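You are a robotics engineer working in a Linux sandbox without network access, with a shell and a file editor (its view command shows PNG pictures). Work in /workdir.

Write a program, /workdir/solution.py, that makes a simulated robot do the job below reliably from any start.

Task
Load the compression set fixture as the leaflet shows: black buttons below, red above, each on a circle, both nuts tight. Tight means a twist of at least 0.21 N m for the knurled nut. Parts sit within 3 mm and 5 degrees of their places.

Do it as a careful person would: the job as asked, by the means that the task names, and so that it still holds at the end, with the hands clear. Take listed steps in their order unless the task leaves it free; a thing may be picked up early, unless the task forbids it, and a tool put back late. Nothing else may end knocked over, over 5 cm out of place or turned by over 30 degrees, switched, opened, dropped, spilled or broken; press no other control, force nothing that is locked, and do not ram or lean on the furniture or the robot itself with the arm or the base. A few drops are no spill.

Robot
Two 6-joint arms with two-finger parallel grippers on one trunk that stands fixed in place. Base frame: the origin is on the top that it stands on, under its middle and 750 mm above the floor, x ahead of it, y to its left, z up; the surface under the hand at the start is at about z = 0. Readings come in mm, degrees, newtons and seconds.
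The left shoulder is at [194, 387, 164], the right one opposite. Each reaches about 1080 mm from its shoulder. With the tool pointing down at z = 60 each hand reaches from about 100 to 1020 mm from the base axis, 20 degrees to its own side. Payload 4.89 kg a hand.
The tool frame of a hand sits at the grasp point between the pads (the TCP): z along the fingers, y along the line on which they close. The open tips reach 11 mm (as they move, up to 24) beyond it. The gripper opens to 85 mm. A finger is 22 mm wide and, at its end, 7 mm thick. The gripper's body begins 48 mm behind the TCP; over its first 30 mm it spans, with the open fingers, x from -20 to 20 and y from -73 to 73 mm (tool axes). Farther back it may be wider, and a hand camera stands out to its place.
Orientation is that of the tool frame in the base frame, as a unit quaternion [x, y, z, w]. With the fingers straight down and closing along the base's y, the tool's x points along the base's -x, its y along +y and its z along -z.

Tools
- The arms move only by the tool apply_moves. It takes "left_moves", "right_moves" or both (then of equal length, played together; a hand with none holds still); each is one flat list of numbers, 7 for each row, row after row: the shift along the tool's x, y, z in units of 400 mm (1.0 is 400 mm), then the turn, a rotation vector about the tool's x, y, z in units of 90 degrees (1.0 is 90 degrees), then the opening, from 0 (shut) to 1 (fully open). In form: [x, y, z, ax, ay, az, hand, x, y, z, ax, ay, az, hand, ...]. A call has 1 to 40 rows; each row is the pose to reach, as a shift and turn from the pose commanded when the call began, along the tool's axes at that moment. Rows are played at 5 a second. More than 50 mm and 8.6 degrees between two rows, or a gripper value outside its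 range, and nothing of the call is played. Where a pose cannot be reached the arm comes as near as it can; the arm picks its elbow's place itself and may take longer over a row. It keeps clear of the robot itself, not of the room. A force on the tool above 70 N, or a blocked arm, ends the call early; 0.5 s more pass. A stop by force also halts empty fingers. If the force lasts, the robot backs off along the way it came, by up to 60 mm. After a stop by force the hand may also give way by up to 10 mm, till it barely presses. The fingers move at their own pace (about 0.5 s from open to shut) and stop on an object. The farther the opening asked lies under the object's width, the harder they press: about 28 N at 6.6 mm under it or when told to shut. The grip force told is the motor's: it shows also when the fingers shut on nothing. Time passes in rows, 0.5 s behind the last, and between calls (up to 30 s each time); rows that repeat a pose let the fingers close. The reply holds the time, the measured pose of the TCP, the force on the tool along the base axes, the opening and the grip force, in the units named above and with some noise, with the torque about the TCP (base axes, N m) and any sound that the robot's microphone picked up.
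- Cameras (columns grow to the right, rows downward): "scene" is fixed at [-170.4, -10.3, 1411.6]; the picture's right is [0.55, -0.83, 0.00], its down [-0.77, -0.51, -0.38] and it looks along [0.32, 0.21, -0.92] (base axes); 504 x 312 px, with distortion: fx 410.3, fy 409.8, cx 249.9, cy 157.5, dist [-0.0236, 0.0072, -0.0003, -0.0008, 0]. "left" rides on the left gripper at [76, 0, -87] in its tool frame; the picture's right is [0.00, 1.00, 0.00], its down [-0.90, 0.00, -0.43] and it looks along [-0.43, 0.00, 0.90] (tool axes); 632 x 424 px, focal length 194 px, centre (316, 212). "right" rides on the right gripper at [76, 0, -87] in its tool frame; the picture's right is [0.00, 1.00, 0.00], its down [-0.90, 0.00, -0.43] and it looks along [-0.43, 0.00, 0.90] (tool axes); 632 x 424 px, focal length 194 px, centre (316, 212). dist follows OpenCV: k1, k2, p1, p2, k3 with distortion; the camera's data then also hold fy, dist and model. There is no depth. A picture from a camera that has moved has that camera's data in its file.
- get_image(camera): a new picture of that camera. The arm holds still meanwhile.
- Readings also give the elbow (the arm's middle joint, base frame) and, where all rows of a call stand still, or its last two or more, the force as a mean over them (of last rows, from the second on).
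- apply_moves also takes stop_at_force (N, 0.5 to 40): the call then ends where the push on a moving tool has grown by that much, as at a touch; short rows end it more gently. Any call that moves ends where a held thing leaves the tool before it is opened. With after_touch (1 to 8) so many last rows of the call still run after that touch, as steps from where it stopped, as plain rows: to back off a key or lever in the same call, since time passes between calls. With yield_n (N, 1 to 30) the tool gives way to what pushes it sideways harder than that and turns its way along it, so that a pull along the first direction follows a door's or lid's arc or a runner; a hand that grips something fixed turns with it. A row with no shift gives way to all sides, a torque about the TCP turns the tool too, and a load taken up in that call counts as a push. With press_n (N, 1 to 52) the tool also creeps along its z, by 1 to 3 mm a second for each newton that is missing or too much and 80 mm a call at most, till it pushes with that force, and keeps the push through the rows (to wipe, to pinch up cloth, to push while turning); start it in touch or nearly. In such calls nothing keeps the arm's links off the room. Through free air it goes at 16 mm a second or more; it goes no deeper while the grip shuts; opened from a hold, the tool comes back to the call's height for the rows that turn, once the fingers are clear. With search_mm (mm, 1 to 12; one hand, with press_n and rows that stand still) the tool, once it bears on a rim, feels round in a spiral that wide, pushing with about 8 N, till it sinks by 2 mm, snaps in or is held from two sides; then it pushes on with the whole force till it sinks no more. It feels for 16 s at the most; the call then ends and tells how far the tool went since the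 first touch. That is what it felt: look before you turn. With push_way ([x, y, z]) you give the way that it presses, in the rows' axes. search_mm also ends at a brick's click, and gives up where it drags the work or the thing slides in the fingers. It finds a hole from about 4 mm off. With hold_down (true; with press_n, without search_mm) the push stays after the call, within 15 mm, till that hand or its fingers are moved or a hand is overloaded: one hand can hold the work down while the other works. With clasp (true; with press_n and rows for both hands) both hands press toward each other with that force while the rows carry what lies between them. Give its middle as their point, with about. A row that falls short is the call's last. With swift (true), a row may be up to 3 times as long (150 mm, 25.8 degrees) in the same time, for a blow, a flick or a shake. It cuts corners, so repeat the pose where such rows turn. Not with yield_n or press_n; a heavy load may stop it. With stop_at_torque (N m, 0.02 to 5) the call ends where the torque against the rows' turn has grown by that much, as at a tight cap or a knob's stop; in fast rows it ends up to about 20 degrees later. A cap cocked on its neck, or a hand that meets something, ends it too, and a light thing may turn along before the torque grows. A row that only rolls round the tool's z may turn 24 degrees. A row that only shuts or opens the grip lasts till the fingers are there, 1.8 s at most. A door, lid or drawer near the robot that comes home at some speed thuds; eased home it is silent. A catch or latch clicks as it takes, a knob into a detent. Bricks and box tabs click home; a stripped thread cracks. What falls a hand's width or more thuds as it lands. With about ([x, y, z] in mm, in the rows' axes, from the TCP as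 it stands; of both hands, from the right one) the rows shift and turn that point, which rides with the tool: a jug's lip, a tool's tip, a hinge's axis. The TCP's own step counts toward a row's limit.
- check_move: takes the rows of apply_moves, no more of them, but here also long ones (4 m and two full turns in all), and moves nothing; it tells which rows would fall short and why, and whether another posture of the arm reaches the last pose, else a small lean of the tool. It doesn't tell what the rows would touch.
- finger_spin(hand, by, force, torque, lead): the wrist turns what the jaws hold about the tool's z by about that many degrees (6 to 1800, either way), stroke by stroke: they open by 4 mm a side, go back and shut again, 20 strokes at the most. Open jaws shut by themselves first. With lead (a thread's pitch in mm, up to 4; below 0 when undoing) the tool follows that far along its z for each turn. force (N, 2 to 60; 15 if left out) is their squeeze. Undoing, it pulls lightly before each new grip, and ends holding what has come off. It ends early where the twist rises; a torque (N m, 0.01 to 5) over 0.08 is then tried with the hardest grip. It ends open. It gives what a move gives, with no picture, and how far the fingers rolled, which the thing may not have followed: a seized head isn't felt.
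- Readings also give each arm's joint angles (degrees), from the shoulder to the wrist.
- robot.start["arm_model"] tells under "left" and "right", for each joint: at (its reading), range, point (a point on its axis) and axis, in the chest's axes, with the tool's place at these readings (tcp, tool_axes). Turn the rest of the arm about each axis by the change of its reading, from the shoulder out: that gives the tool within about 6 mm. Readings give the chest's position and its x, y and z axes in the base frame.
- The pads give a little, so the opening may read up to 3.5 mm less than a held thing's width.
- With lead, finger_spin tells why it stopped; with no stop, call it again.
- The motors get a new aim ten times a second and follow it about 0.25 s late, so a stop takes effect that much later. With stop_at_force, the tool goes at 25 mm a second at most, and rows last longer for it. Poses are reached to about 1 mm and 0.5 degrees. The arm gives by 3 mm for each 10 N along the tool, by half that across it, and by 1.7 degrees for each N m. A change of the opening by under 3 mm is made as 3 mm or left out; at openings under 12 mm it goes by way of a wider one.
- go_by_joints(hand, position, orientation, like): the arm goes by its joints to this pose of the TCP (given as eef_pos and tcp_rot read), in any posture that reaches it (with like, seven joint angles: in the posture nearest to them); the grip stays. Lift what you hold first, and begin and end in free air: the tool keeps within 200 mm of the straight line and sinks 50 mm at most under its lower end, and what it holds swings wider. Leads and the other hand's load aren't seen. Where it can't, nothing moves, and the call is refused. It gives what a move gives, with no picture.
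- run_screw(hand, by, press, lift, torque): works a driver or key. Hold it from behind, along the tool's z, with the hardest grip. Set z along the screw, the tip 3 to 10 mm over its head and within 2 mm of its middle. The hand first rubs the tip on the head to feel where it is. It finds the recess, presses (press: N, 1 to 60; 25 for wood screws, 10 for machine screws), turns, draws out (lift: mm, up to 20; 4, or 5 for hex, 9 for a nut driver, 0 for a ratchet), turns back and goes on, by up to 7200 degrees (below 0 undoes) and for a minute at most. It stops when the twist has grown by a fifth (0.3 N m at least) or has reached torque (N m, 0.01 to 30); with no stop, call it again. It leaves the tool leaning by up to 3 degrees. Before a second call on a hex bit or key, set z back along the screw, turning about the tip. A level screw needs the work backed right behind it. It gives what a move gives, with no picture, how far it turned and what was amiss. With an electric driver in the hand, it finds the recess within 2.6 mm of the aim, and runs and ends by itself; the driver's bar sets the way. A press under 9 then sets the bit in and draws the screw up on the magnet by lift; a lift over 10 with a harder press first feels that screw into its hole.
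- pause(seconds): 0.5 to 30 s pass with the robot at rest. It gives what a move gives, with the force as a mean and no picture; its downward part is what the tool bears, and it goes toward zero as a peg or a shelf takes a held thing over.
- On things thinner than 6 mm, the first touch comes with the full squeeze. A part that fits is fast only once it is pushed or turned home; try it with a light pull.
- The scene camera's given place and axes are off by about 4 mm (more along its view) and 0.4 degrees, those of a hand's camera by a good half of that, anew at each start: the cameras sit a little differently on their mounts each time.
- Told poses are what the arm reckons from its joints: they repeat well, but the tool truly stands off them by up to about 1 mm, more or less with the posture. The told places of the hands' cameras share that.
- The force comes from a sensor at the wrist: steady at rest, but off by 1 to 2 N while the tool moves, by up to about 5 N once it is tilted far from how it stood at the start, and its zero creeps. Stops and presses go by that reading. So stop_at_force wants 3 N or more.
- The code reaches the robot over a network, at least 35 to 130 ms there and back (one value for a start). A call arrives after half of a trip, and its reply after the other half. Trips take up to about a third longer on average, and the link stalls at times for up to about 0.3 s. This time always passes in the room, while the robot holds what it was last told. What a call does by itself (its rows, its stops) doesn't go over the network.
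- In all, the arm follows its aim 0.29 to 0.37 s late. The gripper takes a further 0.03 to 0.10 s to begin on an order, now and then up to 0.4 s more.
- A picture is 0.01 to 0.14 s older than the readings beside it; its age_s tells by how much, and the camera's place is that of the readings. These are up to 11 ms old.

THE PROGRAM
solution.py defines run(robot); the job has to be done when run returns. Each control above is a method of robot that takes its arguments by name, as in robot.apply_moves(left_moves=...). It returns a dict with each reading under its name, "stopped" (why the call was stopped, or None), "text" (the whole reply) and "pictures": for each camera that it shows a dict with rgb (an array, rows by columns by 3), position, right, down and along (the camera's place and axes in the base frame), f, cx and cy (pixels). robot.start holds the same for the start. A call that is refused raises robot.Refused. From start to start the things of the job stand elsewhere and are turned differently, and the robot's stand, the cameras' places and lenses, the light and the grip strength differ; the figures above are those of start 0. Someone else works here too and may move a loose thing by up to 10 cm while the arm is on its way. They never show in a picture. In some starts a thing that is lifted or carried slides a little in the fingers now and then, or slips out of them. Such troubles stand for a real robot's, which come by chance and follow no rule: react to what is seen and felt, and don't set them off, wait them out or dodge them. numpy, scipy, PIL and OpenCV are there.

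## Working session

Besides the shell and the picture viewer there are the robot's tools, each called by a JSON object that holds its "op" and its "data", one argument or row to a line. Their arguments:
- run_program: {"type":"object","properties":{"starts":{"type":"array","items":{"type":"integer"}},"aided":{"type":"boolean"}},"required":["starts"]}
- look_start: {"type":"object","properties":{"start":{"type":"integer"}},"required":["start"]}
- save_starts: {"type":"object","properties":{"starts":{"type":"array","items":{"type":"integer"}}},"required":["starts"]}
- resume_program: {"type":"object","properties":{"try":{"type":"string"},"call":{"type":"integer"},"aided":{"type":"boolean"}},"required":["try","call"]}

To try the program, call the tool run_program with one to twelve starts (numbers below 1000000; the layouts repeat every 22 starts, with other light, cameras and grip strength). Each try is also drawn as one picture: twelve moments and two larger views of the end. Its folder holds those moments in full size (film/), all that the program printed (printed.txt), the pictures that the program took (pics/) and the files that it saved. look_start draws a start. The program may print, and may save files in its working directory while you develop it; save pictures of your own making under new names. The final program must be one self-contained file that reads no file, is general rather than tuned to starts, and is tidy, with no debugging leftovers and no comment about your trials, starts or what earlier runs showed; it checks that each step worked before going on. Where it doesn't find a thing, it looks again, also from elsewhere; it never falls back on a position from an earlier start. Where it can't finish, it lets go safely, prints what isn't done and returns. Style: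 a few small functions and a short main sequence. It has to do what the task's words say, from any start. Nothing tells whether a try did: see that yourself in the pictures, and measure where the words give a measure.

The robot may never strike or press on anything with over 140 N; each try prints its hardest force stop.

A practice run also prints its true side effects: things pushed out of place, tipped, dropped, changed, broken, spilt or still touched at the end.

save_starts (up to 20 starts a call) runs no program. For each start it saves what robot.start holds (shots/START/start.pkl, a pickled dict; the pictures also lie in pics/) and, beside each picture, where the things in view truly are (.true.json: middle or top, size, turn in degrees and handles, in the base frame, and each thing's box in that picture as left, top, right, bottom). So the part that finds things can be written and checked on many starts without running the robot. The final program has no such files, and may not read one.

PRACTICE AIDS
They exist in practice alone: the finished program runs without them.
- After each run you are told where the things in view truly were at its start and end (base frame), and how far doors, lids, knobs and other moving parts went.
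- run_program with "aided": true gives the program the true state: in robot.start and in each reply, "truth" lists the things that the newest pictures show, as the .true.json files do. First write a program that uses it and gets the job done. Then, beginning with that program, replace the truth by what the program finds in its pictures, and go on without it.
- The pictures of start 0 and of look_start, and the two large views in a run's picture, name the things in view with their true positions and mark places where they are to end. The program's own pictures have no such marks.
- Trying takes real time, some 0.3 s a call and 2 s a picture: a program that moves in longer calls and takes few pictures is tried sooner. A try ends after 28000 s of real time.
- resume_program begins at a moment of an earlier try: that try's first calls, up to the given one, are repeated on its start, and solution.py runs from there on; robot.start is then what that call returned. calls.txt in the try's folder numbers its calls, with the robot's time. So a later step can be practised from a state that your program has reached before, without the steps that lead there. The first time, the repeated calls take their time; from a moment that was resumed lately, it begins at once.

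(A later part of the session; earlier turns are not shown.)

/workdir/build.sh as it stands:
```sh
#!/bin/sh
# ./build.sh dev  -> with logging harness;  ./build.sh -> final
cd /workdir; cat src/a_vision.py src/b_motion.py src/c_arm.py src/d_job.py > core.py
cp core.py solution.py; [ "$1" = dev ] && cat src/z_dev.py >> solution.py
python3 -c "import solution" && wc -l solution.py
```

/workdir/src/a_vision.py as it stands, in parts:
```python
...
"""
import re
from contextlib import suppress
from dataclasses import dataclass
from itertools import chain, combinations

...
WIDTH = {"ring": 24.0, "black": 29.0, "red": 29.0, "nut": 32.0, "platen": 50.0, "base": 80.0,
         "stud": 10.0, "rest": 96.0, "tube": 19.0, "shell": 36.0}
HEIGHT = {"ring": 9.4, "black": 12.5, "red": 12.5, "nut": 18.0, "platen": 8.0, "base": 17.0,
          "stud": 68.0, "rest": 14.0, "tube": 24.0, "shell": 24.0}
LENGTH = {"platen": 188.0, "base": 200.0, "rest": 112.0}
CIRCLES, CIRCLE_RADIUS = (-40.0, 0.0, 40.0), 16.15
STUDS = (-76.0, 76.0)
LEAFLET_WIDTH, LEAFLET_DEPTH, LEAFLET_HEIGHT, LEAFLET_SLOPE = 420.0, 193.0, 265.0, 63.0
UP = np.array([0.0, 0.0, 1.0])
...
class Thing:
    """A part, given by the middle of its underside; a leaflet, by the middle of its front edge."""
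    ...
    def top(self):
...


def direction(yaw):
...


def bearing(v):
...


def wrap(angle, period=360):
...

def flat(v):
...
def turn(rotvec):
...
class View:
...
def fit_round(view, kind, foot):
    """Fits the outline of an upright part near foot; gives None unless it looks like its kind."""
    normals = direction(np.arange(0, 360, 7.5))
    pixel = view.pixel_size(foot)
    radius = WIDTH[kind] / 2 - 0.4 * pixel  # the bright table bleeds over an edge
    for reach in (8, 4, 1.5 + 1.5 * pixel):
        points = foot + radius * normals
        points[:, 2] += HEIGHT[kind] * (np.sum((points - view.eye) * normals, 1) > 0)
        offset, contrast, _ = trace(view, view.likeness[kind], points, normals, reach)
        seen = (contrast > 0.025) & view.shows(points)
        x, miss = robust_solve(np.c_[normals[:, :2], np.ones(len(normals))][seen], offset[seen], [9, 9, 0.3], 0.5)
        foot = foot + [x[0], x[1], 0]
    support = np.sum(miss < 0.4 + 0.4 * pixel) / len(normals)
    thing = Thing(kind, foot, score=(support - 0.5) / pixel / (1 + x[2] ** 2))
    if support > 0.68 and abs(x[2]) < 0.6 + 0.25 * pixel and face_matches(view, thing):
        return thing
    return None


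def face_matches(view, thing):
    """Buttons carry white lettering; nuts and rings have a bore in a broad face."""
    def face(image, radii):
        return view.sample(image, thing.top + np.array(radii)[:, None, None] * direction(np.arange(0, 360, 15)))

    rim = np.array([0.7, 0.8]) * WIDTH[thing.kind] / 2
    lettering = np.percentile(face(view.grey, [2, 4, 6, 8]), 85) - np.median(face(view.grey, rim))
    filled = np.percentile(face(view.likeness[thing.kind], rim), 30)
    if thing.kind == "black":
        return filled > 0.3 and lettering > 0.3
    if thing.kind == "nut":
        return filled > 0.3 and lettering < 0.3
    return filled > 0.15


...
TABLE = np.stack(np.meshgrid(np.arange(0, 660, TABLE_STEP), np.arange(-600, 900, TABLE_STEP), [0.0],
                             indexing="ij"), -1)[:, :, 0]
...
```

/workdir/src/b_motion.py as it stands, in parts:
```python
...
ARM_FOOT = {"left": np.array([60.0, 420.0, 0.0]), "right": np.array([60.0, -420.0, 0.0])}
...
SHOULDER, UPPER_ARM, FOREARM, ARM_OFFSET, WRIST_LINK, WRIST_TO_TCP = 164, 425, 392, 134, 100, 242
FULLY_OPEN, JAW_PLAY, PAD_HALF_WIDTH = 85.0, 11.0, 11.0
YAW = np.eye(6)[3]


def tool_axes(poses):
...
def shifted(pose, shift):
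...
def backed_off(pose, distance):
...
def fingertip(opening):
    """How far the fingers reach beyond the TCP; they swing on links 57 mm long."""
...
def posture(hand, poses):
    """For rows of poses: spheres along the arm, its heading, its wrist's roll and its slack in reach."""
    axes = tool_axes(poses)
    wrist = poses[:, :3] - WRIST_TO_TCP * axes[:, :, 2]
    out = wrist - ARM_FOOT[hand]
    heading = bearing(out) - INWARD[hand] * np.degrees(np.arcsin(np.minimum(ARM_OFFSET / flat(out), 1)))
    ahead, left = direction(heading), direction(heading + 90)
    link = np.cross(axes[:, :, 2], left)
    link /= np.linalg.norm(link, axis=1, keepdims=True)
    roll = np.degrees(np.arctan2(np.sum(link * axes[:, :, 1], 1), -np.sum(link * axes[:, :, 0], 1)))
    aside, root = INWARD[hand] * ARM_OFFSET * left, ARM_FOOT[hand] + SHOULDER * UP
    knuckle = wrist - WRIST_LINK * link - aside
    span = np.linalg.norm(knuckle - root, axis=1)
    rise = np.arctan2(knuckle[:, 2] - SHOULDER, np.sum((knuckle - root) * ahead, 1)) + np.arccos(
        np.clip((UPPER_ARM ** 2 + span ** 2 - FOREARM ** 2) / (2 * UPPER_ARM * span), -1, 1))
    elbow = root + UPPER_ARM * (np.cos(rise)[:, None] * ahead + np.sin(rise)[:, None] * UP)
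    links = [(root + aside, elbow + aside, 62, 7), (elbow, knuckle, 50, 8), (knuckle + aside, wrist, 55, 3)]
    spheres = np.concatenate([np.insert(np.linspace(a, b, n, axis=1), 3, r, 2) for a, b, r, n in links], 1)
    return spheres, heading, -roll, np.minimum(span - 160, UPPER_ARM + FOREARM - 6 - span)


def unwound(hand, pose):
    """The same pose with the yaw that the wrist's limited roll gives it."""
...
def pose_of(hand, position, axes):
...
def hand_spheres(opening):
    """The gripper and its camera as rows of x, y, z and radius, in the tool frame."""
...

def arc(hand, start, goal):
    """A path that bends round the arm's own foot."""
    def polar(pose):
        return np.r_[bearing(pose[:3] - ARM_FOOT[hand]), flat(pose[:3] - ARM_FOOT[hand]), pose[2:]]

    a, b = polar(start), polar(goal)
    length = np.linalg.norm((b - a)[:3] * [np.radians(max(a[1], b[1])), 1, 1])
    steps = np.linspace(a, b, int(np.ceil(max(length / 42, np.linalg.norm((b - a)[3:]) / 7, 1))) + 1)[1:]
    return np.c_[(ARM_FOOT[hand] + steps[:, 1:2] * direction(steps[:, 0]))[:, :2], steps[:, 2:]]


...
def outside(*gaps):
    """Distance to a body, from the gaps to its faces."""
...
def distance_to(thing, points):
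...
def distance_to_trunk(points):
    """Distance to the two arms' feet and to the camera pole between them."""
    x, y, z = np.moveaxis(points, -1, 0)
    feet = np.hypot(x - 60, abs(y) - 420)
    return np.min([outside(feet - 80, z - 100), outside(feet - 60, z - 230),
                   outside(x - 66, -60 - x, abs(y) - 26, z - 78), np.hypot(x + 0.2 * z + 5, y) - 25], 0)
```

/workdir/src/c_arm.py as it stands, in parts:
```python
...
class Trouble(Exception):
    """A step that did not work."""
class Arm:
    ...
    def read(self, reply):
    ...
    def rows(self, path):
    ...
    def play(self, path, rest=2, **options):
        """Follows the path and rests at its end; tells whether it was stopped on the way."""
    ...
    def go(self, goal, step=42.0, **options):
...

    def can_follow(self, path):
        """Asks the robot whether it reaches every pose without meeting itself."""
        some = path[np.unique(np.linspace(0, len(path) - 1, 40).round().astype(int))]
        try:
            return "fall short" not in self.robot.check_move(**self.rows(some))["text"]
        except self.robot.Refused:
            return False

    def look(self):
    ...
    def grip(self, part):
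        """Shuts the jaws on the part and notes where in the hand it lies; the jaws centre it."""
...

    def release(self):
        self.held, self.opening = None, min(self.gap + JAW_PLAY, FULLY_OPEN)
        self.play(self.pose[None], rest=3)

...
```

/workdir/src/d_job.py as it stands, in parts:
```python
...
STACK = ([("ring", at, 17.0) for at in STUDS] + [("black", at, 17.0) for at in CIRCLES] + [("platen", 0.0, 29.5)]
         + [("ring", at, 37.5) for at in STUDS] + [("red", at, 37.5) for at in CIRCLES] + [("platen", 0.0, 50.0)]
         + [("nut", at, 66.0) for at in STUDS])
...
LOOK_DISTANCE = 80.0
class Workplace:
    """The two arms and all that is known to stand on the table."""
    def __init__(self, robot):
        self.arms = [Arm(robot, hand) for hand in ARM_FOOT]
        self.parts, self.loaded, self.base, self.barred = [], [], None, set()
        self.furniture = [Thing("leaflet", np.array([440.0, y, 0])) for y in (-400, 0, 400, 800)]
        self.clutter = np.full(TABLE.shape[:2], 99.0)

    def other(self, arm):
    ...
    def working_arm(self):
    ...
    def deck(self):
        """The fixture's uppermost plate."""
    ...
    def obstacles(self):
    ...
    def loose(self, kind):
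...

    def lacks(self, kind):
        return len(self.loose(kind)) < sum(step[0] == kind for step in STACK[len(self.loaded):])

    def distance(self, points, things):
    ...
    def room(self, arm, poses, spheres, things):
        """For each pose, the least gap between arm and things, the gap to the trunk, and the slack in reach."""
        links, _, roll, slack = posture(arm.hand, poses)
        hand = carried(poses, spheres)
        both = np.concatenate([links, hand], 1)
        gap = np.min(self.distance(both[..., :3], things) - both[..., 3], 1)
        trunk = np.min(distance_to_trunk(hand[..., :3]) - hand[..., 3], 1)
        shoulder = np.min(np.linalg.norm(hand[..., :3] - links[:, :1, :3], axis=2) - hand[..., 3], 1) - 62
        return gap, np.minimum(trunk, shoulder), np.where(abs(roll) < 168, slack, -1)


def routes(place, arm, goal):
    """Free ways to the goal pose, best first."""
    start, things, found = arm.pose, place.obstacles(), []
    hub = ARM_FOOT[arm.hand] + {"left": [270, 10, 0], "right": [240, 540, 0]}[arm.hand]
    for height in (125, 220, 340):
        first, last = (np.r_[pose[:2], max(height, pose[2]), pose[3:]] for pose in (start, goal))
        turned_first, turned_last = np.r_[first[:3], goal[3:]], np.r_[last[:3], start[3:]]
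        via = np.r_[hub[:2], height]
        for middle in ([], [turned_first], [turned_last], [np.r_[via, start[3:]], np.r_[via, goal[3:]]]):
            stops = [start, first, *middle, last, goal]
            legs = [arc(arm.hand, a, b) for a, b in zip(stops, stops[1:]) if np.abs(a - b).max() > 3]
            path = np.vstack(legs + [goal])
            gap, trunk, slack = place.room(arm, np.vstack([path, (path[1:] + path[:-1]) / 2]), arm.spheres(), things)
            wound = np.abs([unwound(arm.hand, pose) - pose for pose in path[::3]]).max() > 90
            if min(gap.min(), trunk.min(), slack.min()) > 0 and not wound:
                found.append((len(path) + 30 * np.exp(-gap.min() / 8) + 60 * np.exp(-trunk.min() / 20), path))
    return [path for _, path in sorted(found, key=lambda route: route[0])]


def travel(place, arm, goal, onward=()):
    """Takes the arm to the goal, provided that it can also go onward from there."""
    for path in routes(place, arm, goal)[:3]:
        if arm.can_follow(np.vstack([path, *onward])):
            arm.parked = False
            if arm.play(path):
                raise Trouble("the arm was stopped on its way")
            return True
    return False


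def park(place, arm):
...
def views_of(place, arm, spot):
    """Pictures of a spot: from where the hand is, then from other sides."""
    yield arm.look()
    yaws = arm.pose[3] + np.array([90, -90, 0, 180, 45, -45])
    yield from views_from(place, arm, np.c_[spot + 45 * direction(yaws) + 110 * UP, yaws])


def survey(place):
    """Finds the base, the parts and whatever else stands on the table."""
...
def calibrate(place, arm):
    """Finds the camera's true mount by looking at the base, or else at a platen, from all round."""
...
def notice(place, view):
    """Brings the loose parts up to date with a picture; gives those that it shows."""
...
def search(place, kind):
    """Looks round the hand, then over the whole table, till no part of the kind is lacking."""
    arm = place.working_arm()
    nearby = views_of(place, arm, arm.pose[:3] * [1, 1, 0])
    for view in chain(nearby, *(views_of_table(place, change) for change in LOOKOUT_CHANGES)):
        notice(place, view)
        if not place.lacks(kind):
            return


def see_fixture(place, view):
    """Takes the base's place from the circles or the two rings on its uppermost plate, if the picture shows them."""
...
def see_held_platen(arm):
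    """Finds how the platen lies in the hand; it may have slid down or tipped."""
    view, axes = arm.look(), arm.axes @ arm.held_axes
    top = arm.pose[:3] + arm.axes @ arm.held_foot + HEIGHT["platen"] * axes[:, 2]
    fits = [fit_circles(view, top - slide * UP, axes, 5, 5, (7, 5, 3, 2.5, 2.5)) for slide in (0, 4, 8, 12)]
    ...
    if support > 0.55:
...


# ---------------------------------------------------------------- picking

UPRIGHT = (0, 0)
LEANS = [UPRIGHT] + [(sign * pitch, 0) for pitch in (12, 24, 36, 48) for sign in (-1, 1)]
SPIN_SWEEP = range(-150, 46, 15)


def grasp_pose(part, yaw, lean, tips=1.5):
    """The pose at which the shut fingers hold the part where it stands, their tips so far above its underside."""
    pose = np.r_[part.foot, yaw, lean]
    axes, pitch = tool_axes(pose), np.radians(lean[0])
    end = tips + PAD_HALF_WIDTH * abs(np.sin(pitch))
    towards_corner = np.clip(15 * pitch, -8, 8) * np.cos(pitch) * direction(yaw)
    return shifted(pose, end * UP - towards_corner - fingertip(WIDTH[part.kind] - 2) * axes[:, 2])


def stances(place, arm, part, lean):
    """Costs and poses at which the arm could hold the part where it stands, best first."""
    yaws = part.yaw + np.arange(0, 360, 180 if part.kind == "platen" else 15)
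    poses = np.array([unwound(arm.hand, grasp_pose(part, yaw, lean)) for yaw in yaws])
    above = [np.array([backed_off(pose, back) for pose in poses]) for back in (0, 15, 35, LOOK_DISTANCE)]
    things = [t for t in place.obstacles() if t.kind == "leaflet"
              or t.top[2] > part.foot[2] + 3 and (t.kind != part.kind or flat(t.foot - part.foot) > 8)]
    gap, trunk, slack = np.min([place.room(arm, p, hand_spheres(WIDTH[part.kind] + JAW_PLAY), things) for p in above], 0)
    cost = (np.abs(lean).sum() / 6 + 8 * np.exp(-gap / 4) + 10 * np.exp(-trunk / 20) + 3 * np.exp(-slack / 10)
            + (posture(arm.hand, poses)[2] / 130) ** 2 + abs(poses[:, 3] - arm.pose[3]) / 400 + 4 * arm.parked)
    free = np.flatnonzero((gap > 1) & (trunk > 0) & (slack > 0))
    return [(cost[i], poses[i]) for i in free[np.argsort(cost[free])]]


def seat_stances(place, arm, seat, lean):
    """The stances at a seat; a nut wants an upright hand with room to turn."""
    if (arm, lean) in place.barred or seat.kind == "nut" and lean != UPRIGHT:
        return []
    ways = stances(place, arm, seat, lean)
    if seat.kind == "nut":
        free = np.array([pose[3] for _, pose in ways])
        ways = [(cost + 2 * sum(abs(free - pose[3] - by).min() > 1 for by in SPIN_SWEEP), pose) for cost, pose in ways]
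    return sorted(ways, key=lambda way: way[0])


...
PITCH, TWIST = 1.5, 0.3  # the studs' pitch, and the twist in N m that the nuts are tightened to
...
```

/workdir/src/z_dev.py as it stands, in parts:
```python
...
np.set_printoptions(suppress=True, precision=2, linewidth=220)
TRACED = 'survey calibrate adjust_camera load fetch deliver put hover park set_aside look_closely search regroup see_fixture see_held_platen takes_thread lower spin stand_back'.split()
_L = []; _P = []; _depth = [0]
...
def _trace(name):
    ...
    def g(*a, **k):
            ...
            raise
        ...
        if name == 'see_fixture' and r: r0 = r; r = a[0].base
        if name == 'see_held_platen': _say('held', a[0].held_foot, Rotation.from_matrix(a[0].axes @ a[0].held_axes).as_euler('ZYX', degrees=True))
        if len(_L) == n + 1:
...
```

View /workdir/v/a.png

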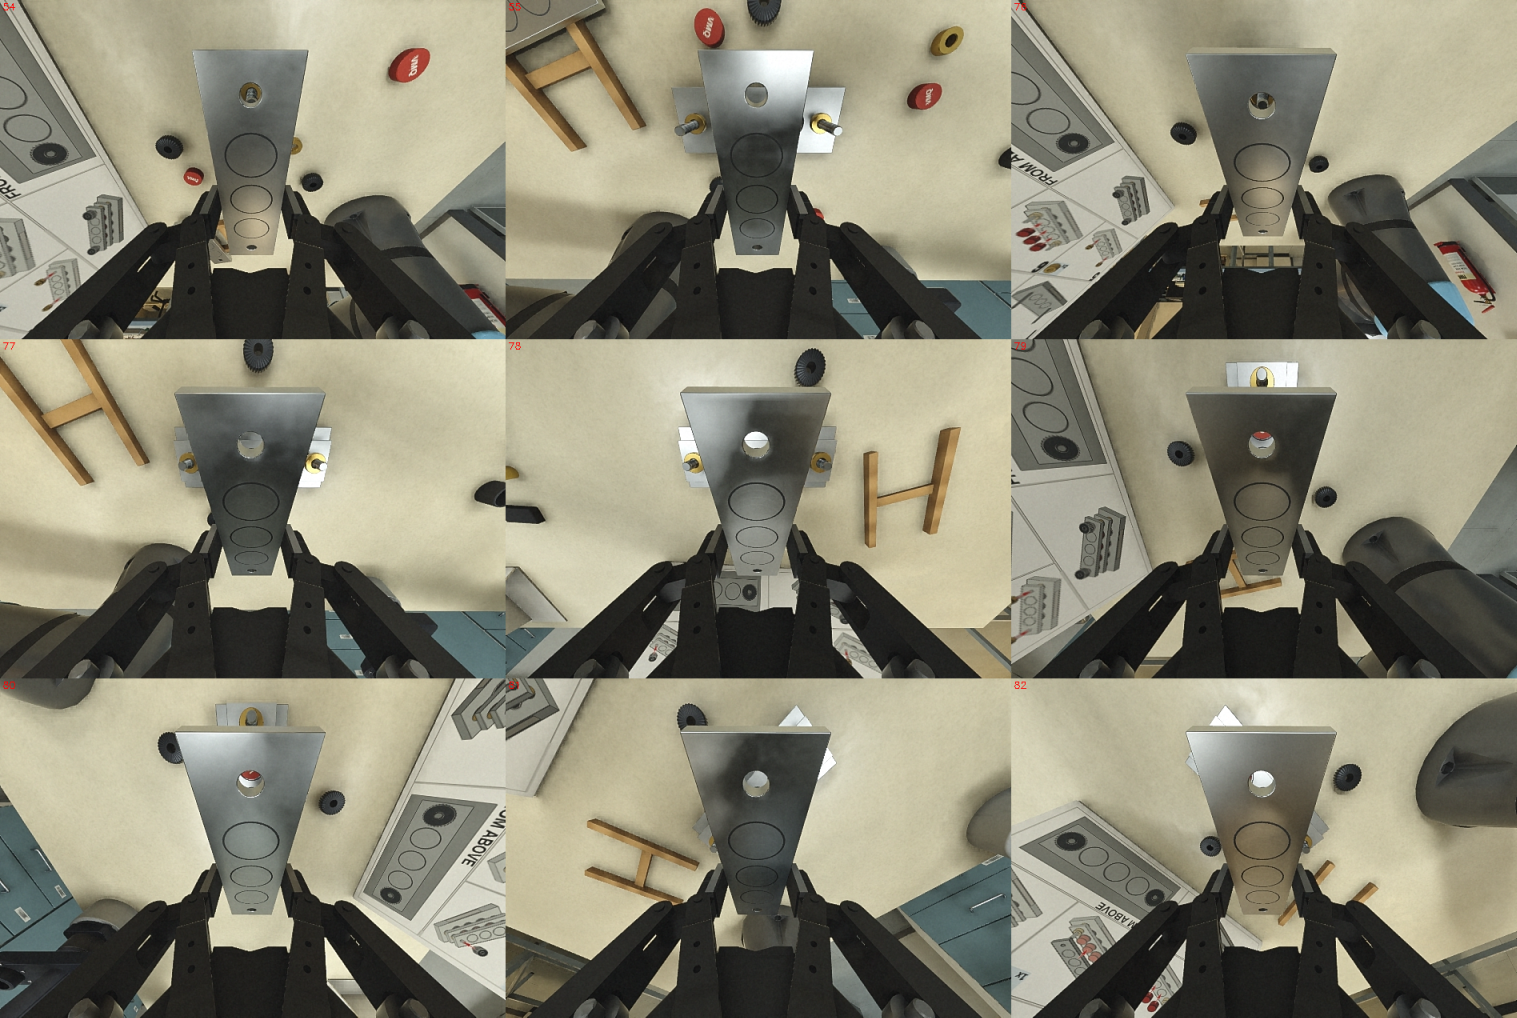

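```bash
cd /workdir && rm -rf src_old2 && cp -r src src_old2 && python3 - <<'E'
import re
def sub(f,a,b,n=1):
    s=open(f).read(); assert s.count(a)==n,(f,a,s.count(a)); open(f,'w').write(s.replace(a,b))
A,B,C,D=('src/'+x for x in('a_vision.py','b_motion.py','c_arm.py','d_job.py'))
# ---- vision
sub(A,"import re\nfrom contextlib","from collections import Counter\nfrom contextlib")
sub(A,"from itertools import chain, combinations","from itertools import chain, combinations, islice")
sub(A,"CIRCLES, CIRCLE_RADIUS =","KNURL = (6.0, 17.0)  # from where to where a nut has its full width\nCIRCLES, CIRCLE_RADIUS =")
sub(A,"STUDS = (-76.0, 76.0)\n","STUDS, PITCH = (-76.0, 76.0), 1.5\n")
sub(A,"""    for reach in (8, 4, 1.5 + 1.5 * pixel):
        points = foot + radius * normals
        points[:, 2] += HEIGHT[kind] * (np.sum((points - view.eye) * normals, 1) > 0)
""","""    low, high = KNURL if kind == "nut" else (0, HEIGHT[kind])
    for reach in (8, 4, 1.5 + 1.5 * pixel):
        points = foot + radius * normals
        points[:, 2] += np.where(np.sum((points - view.eye) * normals, 1) > 0, high, low)
""")
sub(A,"""    if support > 0.68 and abs(x[2]) < 0.6 + 0.25 * pixel and face_matches(view, thing):
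        return thing
    return None


def face_matches(view, thing):
    \"\"\"Buttons carry white lettering; nuts and rings have a bore in a broad face.\"\"\"
""","""    thing.score *= face_match(view, thing)
    return thing if support > 0.68 and abs(x[2]) < 0.6 + 0.25 * pixel and thing.score > 0 else None


def face_match(view, thing):
    \"\"\"From 0 to 1: all parts have a broad face, and buttons carry white lettering unless turned over.\"\"\"
""")
sub(A,"""        return filled > 0.3 and lettering > 0.3
""","""        return (filled > 0.3) * (1 if lettering > 0.3 else 0.4)
""")
# ---- motion
sub(B,"""FULLY_OPEN, JAW_PLAY""","""LEAST_WRIST_RADIUS, LEAST_SPAN, LONGEST_SPAN = 211, 160, 811
FULLY_OPEN, JAW_PLAY""")
sub(B,"YAW = np.eye(6)[3]\n","")
sub(B,"""    return spheres, heading, -roll, np.minimum(span - 160, UPPER_ARM + FOREARM - 6 - span)
""","""    return spheres, heading, -roll, np.min([flat(out) - LEAST_WRIST_RADIUS, span - LEAST_SPAN, LONGEST_SPAN - span], 0)
""")
sub(B,"""def arc(hand""","""def screwing(pose, axis, angle):
    \"\"\"A path that turns clockwise about an upright axis and follows a nut down its stud.\"\"\"
    return np.array([np.r_[axis + turn(-by * UP) @ (pose[:3] - axis) - PITCH * by / 360 * UP, pose[3] - by, pose[4:]]
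                     for by in np.linspace(0, angle, 21)[1:]])


def with_margin(stops):
    \"\"\"The same poses a few mm aside, on each side in turn.\"\"\"
    return [np.array([shifted(stop, 5 * direction(side)) for stop in stops]) for side in range(0, 360, 90)]


def arc(hand""")
sub(B,"""    \"\"\"Distance to the two arms' feet and to the camera pole between them.\"\"\"""","""    \"\"\"Distance to the space that the robot keeps clear round its arms' feet and the camera pole.\"\"\"""")
sub(B,"outside(feet - 80, z - 100), outside(feet - 60, z - 230)","outside(feet - 103, z - 100), outside(feet - 88, z - 235)")
# ---- arm
sub(C,"""    def can_follow(self, path):
        \"\"\"Asks the robot whether it reaches every pose without meeting itself.\"\"\"
        some = path[np.unique(np.linspace(0, len(path) - 1, 40).round().astype(int))]
        try:
            return "fall short" not in self.robot.check_move(**self.rows(some))["text"]
""","""    def can_follow(self, path, onward=()):
        \"\"\"Asks the robot whether it reaches every pose without meeting itself.\"\"\"
        some = path[np.unique(np.linspace(0, len(path) - 1, 28).round().astype(int))]
        try:
            return "fall short" not in self.robot.check_move(**self.rows(np.vstack([some, *onward])))["text"]
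""")
sub(C,"""    def release(self):""","""    def foot_of_held(self):
        return self.pose[:3] + self.axes @ self.held_foot

    def release(self):""")
# ---- job
sub(D,"self.parts, self.loaded, self.base, self.barred = [], [], None, set()","self.parts, self.loaded, self.base = [], [], None\n        self.tries = Counter()  # how often each arm and lean was tried for the step in hand")
sub(D,"""    def lacks(self, kind):
        return len(self.loose(kind)) < sum(step[0] == kind for step in STACK[len(self.loaded):])
""","""    def missing(self):
        return [step for step in STACK if step not in self.loaded]

    def lacks(self, kind):
        return len(self.loose(kind)) < sum(step[0] == kind for step in self.missing())
""")
sub(D,"""        shoulder = np.min(np.linalg.norm(hand[..., :3] - links[:, :1, :3], axis=2) - hand[..., 3], 1) - 62
        return gap, np.minimum(trunk, shoulder), np.where(abs(roll) < 168, slack, -1)
""","""        upper_arm = np.linalg.norm(hand[:, :, None, :3] - links[:, None, :7, :3], axis=3).min(2) - hand[..., 3] - 98
        return gap, np.minimum(trunk, upper_arm.min(1)), np.where(abs(roll) < 168, slack, -1)
""")
sub(D,"the gap to the trunk, and","the hand's gap to the robot, and")
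sub(D,"60 * np.exp(-trunk.min() / 20)","30 * np.exp(-trunk.min() / 15)")
sub(D,"""        if arm.can_follow(np.vstack([path, *onward])):
            arm.parked = False
            if arm.play(path):
""","""        if arm.can_follow(path, onward):
            arm.parked = False
            if arm.play(path) or np.linalg.norm(arm.pose[:3] - goal[:3]) > 8:
""")
sub(D,"np.c_[spot + 45 * direction(yaws) + 110 * UP, yaws]","np.c_[spot * [1, 1, 0] + 45 * direction(yaws) + 120 * UP, yaws]")
sub(D,"views_of(place, arm, arm.pose[:3] * [1, 1, 0])","views_of(place, arm, arm.pose[:3])")
sub(D,"top = arm.pose[:3] + arm.axes @ arm.held_foot + HEIGHT","top = arm.foot_of_held() + HEIGHT")
s=open(D).read()
head=s[:s.index("# ---------------------------------------------------------------- picking")]
tail='''# ---------------------------------------------------------------- picking

UPRIGHT = (0, 0)
LEANS = [UPRIGHT] + [(sign * pitch, 0) for pitch in (12, 24, 36, 48) for sign in (-1, 1)]
LONGEST_STROKE, SHORTEST_STROKE = 150, 45


def lean_of(pose):
    return tuple(12 * np.round(pose[4:] / 12))


def grasp_pose(part, yaw, lean, tips=1.5):
    """The pose at which the shut fingers hold the part where it stands, their tips so far above its underside."""
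    pose = np.r_[part.foot, yaw, lean]
    axes, pitch = tool_axes(pose), np.radians(lean[0])
    end = tips + PAD_HALF_WIDTH * abs(np.sin(pitch))
    towards_corner = np.clip(15 * pitch, -8, 8) * np.cos(pitch) * direction(yaw)
    return shifted(pose, end * UP - towards_corner - fingertip(WIDTH[part.kind] - 2) * axes[:, 2])


def stances(place, arm, part, lean):
    """Costs and poses at which the arm could hold the part where it stands, best first."""
    yaws = part.yaw + np.arange(0, 360, 180 if part.kind == "platen" else 15)
    poses = np.array([unwound(arm.hand, grasp_pose(part, yaw, lean)) for yaw in yaws])
    above = [np.array([backed_off(pose, back) for pose in poses]) for back in (0, 15, 35, 55, LOOK_DISTANCE)]
    things = [t for t in place.obstacles() if t.kind == "leaflet"
              or t.top[2] > part.foot[2] + 3 and (t.kind != part.kind or flat(t.foot - part.foot) > 8)]
    gap, trunk, slack = np.min([place.room(arm, p, hand_spheres(WIDTH[part.kind] + JAW_PLAY), things) for p in above], 0)
    cost = (abs(lean[0] / 12) ** 1.5 * 1.5 + 8 * np.exp(-gap / 4) + 6 * np.exp(-trunk / 12) + 3 * np.exp(-slack / 10)
            + (posture(arm.hand, poses)[2] / 130) ** 2 + abs(poses[:, 3] - arm.pose[3]) / 400
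            + 3 * arm.parked + place.tries[arm, lean] ** 2)
    free = np.flatnonzero((gap > 1) & (trunk > 0) & (slack > 0))
    return [(cost[i], poses[i]) for i in free[np.argsort(cost[free])]]


def room_to_turn(ways, pose):
    """How far the hand can turn clockwise from the pose and stay among the free stances."""
    ahead = pose[3] - np.array([free[3] for _, free in ways])
    return next((by for by in range(0, LONGEST_STROKE, 15) if not any(abs(ahead - by - 15) < 8)), LONGEST_STROKE)


def seat_stances(place, arm, seat, lean):
    """The stances at a seat; at a nut's, the hand needs room to turn."""
    ways = stances(place, arm, seat, lean)
    if seat.kind == "nut":
        ways = [(cost + 600 / room, pose) for cost, pose in ways if (room := room_to_turn(ways, pose)) >= SHORTEST_STROKE]
    return sorted(ways, key=lambda way: way[0])


def hover(place, arm, poses, rise=0.0):
    """Takes the arm to a look's distance before the first of the poses that it reaches from rise above; gives it."""
    park(place, place.other(arm))
    for pose in poses[:30]:
        start = backed_off(pose, LOOK_DISTANCE)
        onward = with_margin([start, shifted(pose, rise * UP), shifted(pose, -3 * UP)])
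        if np.abs(start - arm.pose).max() < 5 or travel(place, arm, start, onward):
            return pose
    return None


def choose_grip(place, step):
    """Brings a hand before a part for the step; grips that cannot also reach the seat come last."""
    plans = []
    for arm in place.arms:
        onward = {lean: seat_stances(place, arm, place.seat(step), lean) for lean in LEANS}
        for part in place.loose(step[0]):
            on_fixture = distance_to(place.deck(), part.foot) < 1
            for lean in LEANS:
                extra = (onward[lean][0][0] if onward[lean] else 40) - 50 * on_fixture
                ways = stances(place, arm, part, lean)
                plans += [(ways[0][0] + extra, arm, part, ways, bool(onward[lean]))] if ways else []
    for _, arm, part, ways, direct in sorted(plans, key=lambda plan: plan[0]):
        arm.opening = WIDTH[part.kind] + JAW_PLAY
        pose = hover(place, arm, [pose for _, pose in ways[:8]])
        if pose is not None:
            return arm, part, pose, direct
    raise Trouble(f"no {step[0]} was found within reach")


def look_closely(place, arm, part):
    """The part as the hand's camera now shows it."""
    place.parts.remove(part)
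    for view in views_of(place, arm, part.foot):
        for seen in notice(place, view):
            if seen.kind == part.kind and flat(seen.foot - part.foot) < 8:
                return seen
        if not place.lacks(part.kind):
            break
    raise Trouble(f"a {part.kind} is not where it was")


def reach_down(arm, pose):
    arm.go(backed_off(pose, 26))
    if arm.go(pose, step=5, stop_at_force=8):
        raise Trouble("something is in the fingers' way")


def fetch(place, step):
    """Picks up a part for the step; gives the arm that holds it and the hand's lean."""
    if place.lacks(step[0]):
        search(place, step[0])
    arm, part, pose, direct = choose_grip(place, step)
    lean = lean_of(pose)
    place.tries[arm, lean] += 1
    part = look_closely(place, arm, part)
    yaw = pose[3] + wrap(part.yaw - pose[3], 180) if part.kind == "platen" else pose[3]
    pose = grasp_pose(part, yaw, lean, tips=-5 if part.kind == "platen" and part.foot[2] > 11 and direct else 1.5)
    if hover(place, arm, [pose]) is None:
        raise Trouble(f"a {part.kind} cannot be reached")
    place.parts.remove(part)
    reach_down(arm, pose)
    arm.grip(part)
    arm.go(backed_off(pose, LOOK_DISTANCE))
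    return arm, lean


# ---------------------------------------------------------------- placing

SLIDE = 12.0  # how far down a part may have slid in the fingers
PECKS = np.vstack([np.zeros((3, 3)), 1.2 * direction(np.arange(0, 360, 60)), 2.4 * direction(np.arange(0, 360, 40))])
BUTTONS = ("black", "red")


def pose_for(arm, seat, pose):
    """The pose near the given one that stands the held part on the seat."""
    yaw = bearing((tool_axes(pose) @ arm.held_axes)[:, 0])
    yaw += wrap(seat.yaw - yaw, 180) if seat.kind == "platen" else 0
    axes = turn(yaw * UP) @ arm.held_axes.T
    return pose_of(arm.hand, seat.foot - axes @ arm.held_foot, axes)


def pecks(arm, pose):
    """Lowers the held part on a stud's end again and again, round about the pose; yields how far it sank."""
    height = SLIDE
    for offset in PECKS:
        arm.go(shifted(pose, offset + height * UP))
        for _ in range(2):
            if not arm.go(shifted(pose, offset - 6 * UP), step=1, stop_at_force=6):
                break
        sunk = pose[2] - arm.pose[2]
        height = max(-sunk, 0) + 3
        yield sunk


def lower(arm, pose):
    """Lowers the held part till it rests on something, at about the pose."""
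    arm.go(shifted(pose, SLIDE * UP), step=4, stop_at_force=8)
    for _ in range(3):
        if not arm.go(shifted(pose, -4 * UP), step=1.5, stop_at_force=5):
            raise Trouble(f"a {arm.held.kind} found nothing to rest on")
        if arm.pose[2] < pose[2] + 1.5:
            return
    if arm.pose[2] > pose[2] + SLIDE + 3:
        raise Trouble(f"a {arm.held.kind} does not go down")


def set_down(arm, pose):
    arm.go(shifted(pose, (SLIDE + 10) * UP))
    lower(arm, pose)


def thread_on(arm, seat, pose):
    """Feels the held ring or platen on to the studs and lowers it."""
    if not any(sunk > 3.5 for sunk in pecks(arm, shifted(pose, (HEIGHT["stud"] - seat.foot[2]) * UP))):
        raise Trouble(f"a {seat.kind} does not go on its stud")
    lower(arm, np.r_[arm.pose[:2], pose[2:]])


def stroke_angle(place, arm, nut, pose):
    """How far the hand can turn the nut in one stroke from the pose."""
    room = room_to_turn(stances(place, arm, nut, lean_of(pose)), pose)
    for angle in range(room, SHORTEST_STROKE - 1, -15):
        path = screwing(pose, nut.foot, angle)
        if all(map(arm.can_follow, with_margin([pose, *path, backed_off(path[-1], LOOK_DISTANCE)]))):
            return angle
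    raise Trouble("there is no room to turn a nut")


def start_nut(place, arm, seat, pose):
    """Turns the held nut on its stud under light pressure, till it holds against a pull."""
    angle = stroke_angle(place, arm, seat, pose)
    for _ in pecks(arm, shifted(pose, (HEIGHT["stud"] - seat.foot[2]) * UP)):
        arm.play(screwing(arm.pose, arm.foot_of_held(), angle), press_n=4, push_way=(-UP @ arm.axes).tolist())
        if arm.go(shifted(arm.pose, 8 * UP), step=1, stop_at_force=9):
            return
    raise Trouble("a nut does not take its thread")


def withdraw(arm):
    arm.release()
    arm.go(backed_off(arm.pose, LOOK_DISTANCE))


def hover_at_seat(place, arm, step, lean):
    seat = place.seat(step)
    poses = [pose_for(arm, seat, pose) for _, pose in seat_stances(place, arm, seat, lean)]
    pose = hover(place, arm, poses, rise=SLIDE + (10 if seat.kind in BUTTONS else HEIGHT["stud"] - seat.foot[2]))
    if pose is None:
        place.tries[arm, lean] += 5
        raise Trouble(f"the seat of a {seat.kind} cannot be reached")
    return pose


def inspect(place, arm, steps):
    """Looks at the fixture anew; those of the steps' buttons that it does not see on their circles are missing."""
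    buttons, fixture_seen = dict.fromkeys(steps), False
    for view in views_of(place, arm, place.deck().top):
        fixture_seen = see_fixture(place, view) or fixture_seen
        buttons = {step: seen or fit_round(view, step[0], place.seat(step).foot) for step, seen in buttons.items()}
        if fixture_seen and all(buttons.values()):
            break
    for step, seen in buttons.items():
        if not seen or flat(seen.foot - place.seat(step).foot) > 2:
            place.loaded.remove(step)
            raise Trouble(f"a {step[0]} button is off its circle")


def deliver(place, step, arm, lean):
    """Puts the held part on its seat, as the fixture now stands, and checks that it sits there."""
    kind = step[0]
    hover_at_seat(place, arm, step, lean)
    any(see_fixture(place, view) for view in islice(views_of(place, arm, place.deck().top), 3 if kind == "platen" else 7))
    pose, seat = hover_at_seat(place, arm, step, lean), place.seat(step)
    if kind in BUTTONS:
        set_down(arm, pose)
    elif kind == "nut":
        start_nut(place, arm, seat, pose)
    else:
        see_held_platen(arm)
        thread_on(arm, seat, pose_for(arm, seat, pose))
    withdraw(arm)
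    place.loaded.append(step)
    inspect(place, arm, [step for step in place.loaded if step[0] == kind and kind in BUTTONS])


def free_spots(place, kind):
    """Places on the table, between the arms, with room for a part and the fingers; score is that room."""
    cells = TABLE[::5, ::5].reshape(-1, 3)
    cells = cells[(flat(cells - ARM_FOOT["left"]) > 275) & (flat(cells - ARM_FOOT["right"]) < 880)
                  & (abs(cells[:, 0] - 290) < 140) & (cells[:, 1] > -40)]
    for yaw in range(0, 180, 15) if kind == "platen" else [0]:
        spine = np.linspace(-1, 1, 9)[:, None, None] * direction(yaw) * (LENGTH.get(kind, WIDTH[kind]) - WIDTH[kind] / 2) / 2
        rooms = place.distance(cells + spine + UP, place.obstacles()).min(0) - WIDTH[kind] / 2
        yield from (Thing(kind, cell, yaw, room) for cell, room in zip(cells, rooms) if room > 12)


def set_aside(place, arm):
    """Puts the held part where the other arm reaches it too, or else back where it was."""
    part, lean = arm.held, lean_of(arm.pose)
    tips_clear = part.kind != "platen" or arm.held_foot[2] > fingertip(arm.gap)
    spots = sorted(free_spots(place, part.kind), key=lambda spot: flat(spot.foot - arm.pose[:3]) / 20 - min(spot.score, 45))
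    shared = (spot for spot in spots[:80] if tips_clear and stances(place, place.other(arm), spot, UPRIGHT)
              and stances(place, arm, spot, lean))
    for spot in chain(islice(shared, 8), [part]):
        poses = [pose_for(arm, spot, pose) for _, pose in stances(place, arm, spot, lean)[:3]]
        pose = hover(place, arm, poses, rise=SLIDE + 10)
        if pose is not None:
            see_held_platen(arm)
            set_down(arm, pose_for(arm, spot, pose))
            withdraw(arm)
            place.parts.append(spot)
            return
    raise Trouble(f"there is no free spot for a {part.kind}")


def regroup(place):
    """After a step that failed: lifts the hand clear, empties it and takes a fresh look."""
    arm = place.working_arm()
    rise = max(125 - arm.pose[2], 0)
    if arm.held:
        arm.go(shifted(arm.pose, rise * UP), step=5, stop_at_force=25)
        set_aside(place, arm)
    else:
        arm.release()
        arm.go(backed_off(arm.pose, min(rise, LOOK_DISTANCE)))
    notice(place, arm.look())


def persist(place, work, *arguments):
    """Does a piece of work, beginning it anew after a mishap or to change the grip."""
    place.tries.clear()
    for tries_left in reversed(range(8)):
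        try:
            return work(place, *arguments)
        except Trouble:
            if not tries_left:
                raise
        try:
            regroup(place)
        except Trouble:
            regroup(place)


def load_next(place):
    step = place.missing()[0]
    deliver(place, step, *fetch(place, step))


# ---------------------------------------------------------------- tightening

SNUG, TIGHT = 0.12, 0.3  # twists in N m: where a nut meets the platen, and what it is tightened to


def hover_at_nut(place, nut):
    plans = [(ways, arm) for arm in place.arms for lean in LEANS if (ways := seat_stances(place, arm, nut, lean))]
    for ways, arm in sorted(plans, key=lambda plan: plan[0][0][0]):
        arm.opening = WIDTH["nut"] + JAW_PLAY
        pose = hover(place, arm, [pose for _, pose in ways[:8]])
        if pose is not None:
            place.tries[arm, lean_of(pose)] += 1
            return arm, pose
    raise Trouble("a nut cannot be reached")


def stroke(arm, nut, pose, angle, twist):
    """Grips the nut, turns it till it resists with the twist, lets go and turns back; tells whether it resisted."""
    path = screwing(pose, nut.foot, angle)
    arm.grip(nut)
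    arm.held = None
    resisted = arm.play(path, stop_at_torque=twist)
    turned = pose[3] - arm.pose[3]
    nut.foot = nut.foot - PITCH * turned / 360 * UP
    arm.release()
    arm.play(np.vstack([path[path[:, 3] > arm.pose[3]][::-3], pose]), swift=True)
    return resisted


def spin(place, nut, seated):
    """Runs a nut down by a few turns, or else tightens it; tells whether it was tight already."""
    arm, pose = hover_at_nut(place, nut)
    nut.foot = (fit_round(arm.look(), "nut", nut.foot) or nut).foot
    height, yaw, lean = nut.foot[2], pose[3], lean_of(pose)
    angle = stroke_angle(place, arm, nut, pose)
    reach_down(arm, grasp_pose(nut, yaw, lean, tips=5))
    tight = False
    while not tight and nut.foot[2] > height - 2.5 * PITCH:
        slowly = nut in seated
        resisted = stroke(arm, nut, grasp_pose(nut, yaw, lean, tips=5), *((40, TIGHT) if slowly else (angle, SNUG)))
        (seated.add if resisted else seated.discard)(nut)
        tight = slowly and resisted
    arm.go(backed_off(arm.pose, LOOK_DISTANCE))
    return tight and height - nut.foot[2] < PITCH * 20 / 360


def tighten(place):
    """Works the two nuts by turns, so that the platens stay level, till neither turns any more."""
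    nuts, seated, unmoved = [place.seat(step) for step in STACK[:-3:-1]], set(), []
    for nut in nuts * 8:
        unmoved.append(persist(place, spin, nut, seated))
        if unmoved[-2:] == [True, True]:
            return
    raise Trouble("the nuts do not come tight")


# ---------------------------------------------------------------- the job

def stand_back(place):
    """Sets down whatever is still held and takes the hands away."""
    arm = place.working_arm()
    if arm.held:
        arm.go(np.r_[arm.pose[:2], 15, arm.pose[3:]], step=3, stop_at_force=6)
    arm.release()
    arm.go(backed_off(arm.pose, np.clip(125 - arm.pose[2], 0, LOOK_DISTANCE)))
    park(place, arm)


def run(robot):
    place = Workplace(robot)
    try:
        survey(place)
        for arm in reversed(place.arms):
            calibrate(place, arm)
        for _ in range(2 * len(STACK)):
            if place.missing():
                persist(place, load_next)
        tighten(place)
    except (Trouble, robot.Refused) as trouble:
        print(f"Not finished, with {len(place.loaded)} of {len(STACK)} parts on the fixture: {trouble}.")
    with suppress(Trouble, robot.Refused):
        stand_back(place)
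'''
open(D,'w').write(head+tail)
sub(D,'''    """Finds how the platen lies in the hand; it may have slid down or tipped."""
''','''    """Finds how a platen lies in the hand; it may have slid down or tipped."""
    if arm.held.kind != "platen":
        return
''')
sub(D,"""        for _ in range(2 * len(STACK)):
            if place.missing():
                persist(place, load_next)
""","""        while place.missing():
            persist(place, load_next)
""")
sub('src/z_dev.py',"TRACED = 'survey calibrate adjust_camera load fetch deliver put hover park set_aside look_closely search regroup see_fixture see_held_platen takes_thread lower spin stand_back'","TRACED = 'survey calibrate adjust_camera fetch deliver thread_on start_nut stroke_angle inspect hover park set_aside look_closely search regroup see_fixture see_held_platen lower spin stand_back'")
sub('src/z_dev.py',"if name == 'see_held_platen': _say","if name == 'see_held_platen' and a[0].held.kind == 'platen': _say")
E
./build.sh dev; grep -n "stroke\|^#41[6-9]\|#41[6-9] " runs/012_start0/calls.txt | head; sed -n 414,422p runs/012_start0/calls.txt | cut -c1-150; sed -n 670,680p runs/012_start0/log.txt | cut -c1-150; grep "< calib\|adjust_camera" runs/012_start0/log.txt
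```

```text
1208 solution.py
414 695.6 s apply_moves
415 695.8 s get_image
416 696.1 s check_move
417 700.1 s apply_moves
418 700.2 s get_image
419 700.6 s check_move
420 702.4 s apply_moves
421 702.6 s get_image
422 704.2 s apply_moves
    #415 pic 91
    > see_fixture   -> False
    #417 t700 r16  [312.3, 285.3, 168.8] [60.3  0.1  0.2] F [0.2, 0.4, -0.8] T [-0.02, 0.05, -0.01] w 42.8 0.1
    #418 pic 92
    > see_fixture   -> base[289.76 245.57   0.  ]y90.5
  < deliver None
< load None
> spin  (nut,76.00,66.00)
  > hover  right list23
    #420 t702 r5  [289.6, 321.3, 170.3] [60.3 -0.4 -0.1] F [-0.1, -0.3, -0.5] T [0.07, -0.04, -0.01] w 42.8 0.0
  < hover [289.16 321.57  90.97  60.45   0.     0.  ]
  > adjust_camera list6 base[289.12 244.    -0.  ]y90.0 -> ([ 1.02  0.91 -1.87 -0.11  0.04 -0.01],base[289.86 245.13   0.  ]y90.1)
< calibrate None
  > adjust_camera list6 base[289.86 245.13   0.  ]y90.1 -> ([-0.52 -0.33  1.56 -0.17  0.17  0.1 ],base[289.98 245.22   0.  ]y90.2)
< calibrate None
```

```bash
cd /workdir && python3 - <<'E'
def sub(f,a,b,n=1):
    s=open(f).read(); assert s.count(a)==n,(f,a,s.count(a)); open(f,'w').write(s.replace(a,b))
D='src/d_job.py'
sub(D,"""    rise = max(125 - arm.pose[2], 0)
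    if arm.held:
        arm.go(shifted(arm.pose, rise * UP), step=5, stop_at_force=25)
        set_aside(place, arm)
    else:
        arm.release()
        arm.go(backed_off(arm.pose, min(rise, LOOK_DISTANCE)))
""","""    if arm.held and not arm.go(shifted(arm.pose, max(125 - arm.pose[2], 0) * UP), step=5, stop_at_force=25):
        set_aside(place, arm)
    else:
        withdraw(arm)
""")
sub(D,"""    arm.release()
    arm.go(backed_off(arm.pose, LOOK_DISTANCE))


def hover_at_seat""","""    arm.release()
    arm.go(backed_off(arm.pose, np.clip(170 - arm.pose[2], 0, LOOK_DISTANCE)))


def hover_at_seat""")
sub(D,"""    arm.release()
    arm.go(backed_off(arm.pose, np.clip(125 - arm.pose[2], 0, LOOK_DISTANCE)))
    park""","""    withdraw(arm)
    park""")
E
./build.sh dev; cat > exp_nut.py <<'E'

def run(robot):
    place = Workplace(robot)
    place.base = Thing("base", np.array([289.76, 245.57, 0]), 90.5); place.loaded = list(STACK)
    place.arms[0].parked = True; place.arms[1].mount = np.array([1.02, 0.91, -1.87, -0.11, 0.04, -0.01])
    place.arms[1].opening = 43
    tighten(place)
    stand_back(place)
E
cat core.py exp_nut.py src/z_dev.py > solution.py
```

```text
1204 solution.py
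```

{"op": "resume_program", "data": {
  "try": "012_start0",
  "call": 418,
  "aided": true
}}

```text
start 0: the program ran to its end; ended at 1117 s after 188 calls; force stops 0; side effects: none; picture: runs/014_start0/film.png
truly, at the start (base frame, mm): fixture base middle [290.0, 245.0, 34.0], turned -90.0 degrees; set button middle [137.0, 277.0, 6.0], turned 77.0 degrees; set button middle [466.0, -18.0, 6.0], turned -141.0 degrees; set button middle [158.0, -69.0, 6.0], turned 26.0 degrees; spacer ring middle [408.0, -5.0, 5.0], turned -12.0 degrees; spacer ring middle [523.0, -45.0, 5.0], turned -114.0 degrees; platen middle [303.0, 462.0, 18.0], turned -73.0 degrees; set button middle [384.0, 296.0, 6.0], turned 155.0 degrees; set button middle [129.0, 147.0, 6.0], turned 118.0 degrees; set button middle [319.0, 43.0, 6.0], turned 23.0 degrees; spacer ring middle [189.0, 167.0, 5.0], turned 136.0 degrees; spacer ring middle [373.0, 41.0, 5.0], turned -45.0 degrees; platen middle [395.0, 490.0, 18.0], turned -73.0 degrees; knurled nut middle [193.0, 304.0, 9.0], turned -124.0 degrees; knurled nut middle [402.0, 239.0, 9.0], turned 7.0 degrees; leaflet middle [599.0, 259.0, 133.0], turned -94.0 degrees
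truly, at the end (base frame, mm): fixture base middle [289.0, 245.0, 34.0], turned -90.0 degrees; platen middle [289.0, 246.0, 33.0], turned -90.0 degrees; set button middle [289.0, 246.0, 43.0], turned 170.0 degrees; platen middle [289.0, 246.0, 54.0], turned -90.0 degrees; knurled nut middle [289.0, 321.0, 67.0], turned 136.0 degrees; knurled nut middle [289.0, 169.0, 67.0], turned 156.0 degrees; guide pin middle [415.0, -326.0, 50.0], turned -90.0 degrees; core pin middle [415.0, -378.0, 26.0], turned -90.0 degrees; leaflet middle [599.0, -460.0, 133.0], turned -90.0 degrees; rubber charge middle [380.0, -240.0, 6.0], turned -85.0 degrees; core pin middle [415.0, -430.0, 26.0], turned -90.0 degrees; inner tube middle [310.0, -265.0, 12.0], turned -90.0 degrees; pin block middle [415.0, -430.0, 10.0], turned -90.0 degrees; inner tube middle [310.0, -197.0, 12.0], turned -90.0 degrees; rubber charge middle [380.0, -152.0, 6.0], turned -94.0 degrees; core pin middle [415.0, -482.0, 26.0], turned -90.0 degrees
loaded 14 sim 1117s calls 188 pics 6 real 998s
```

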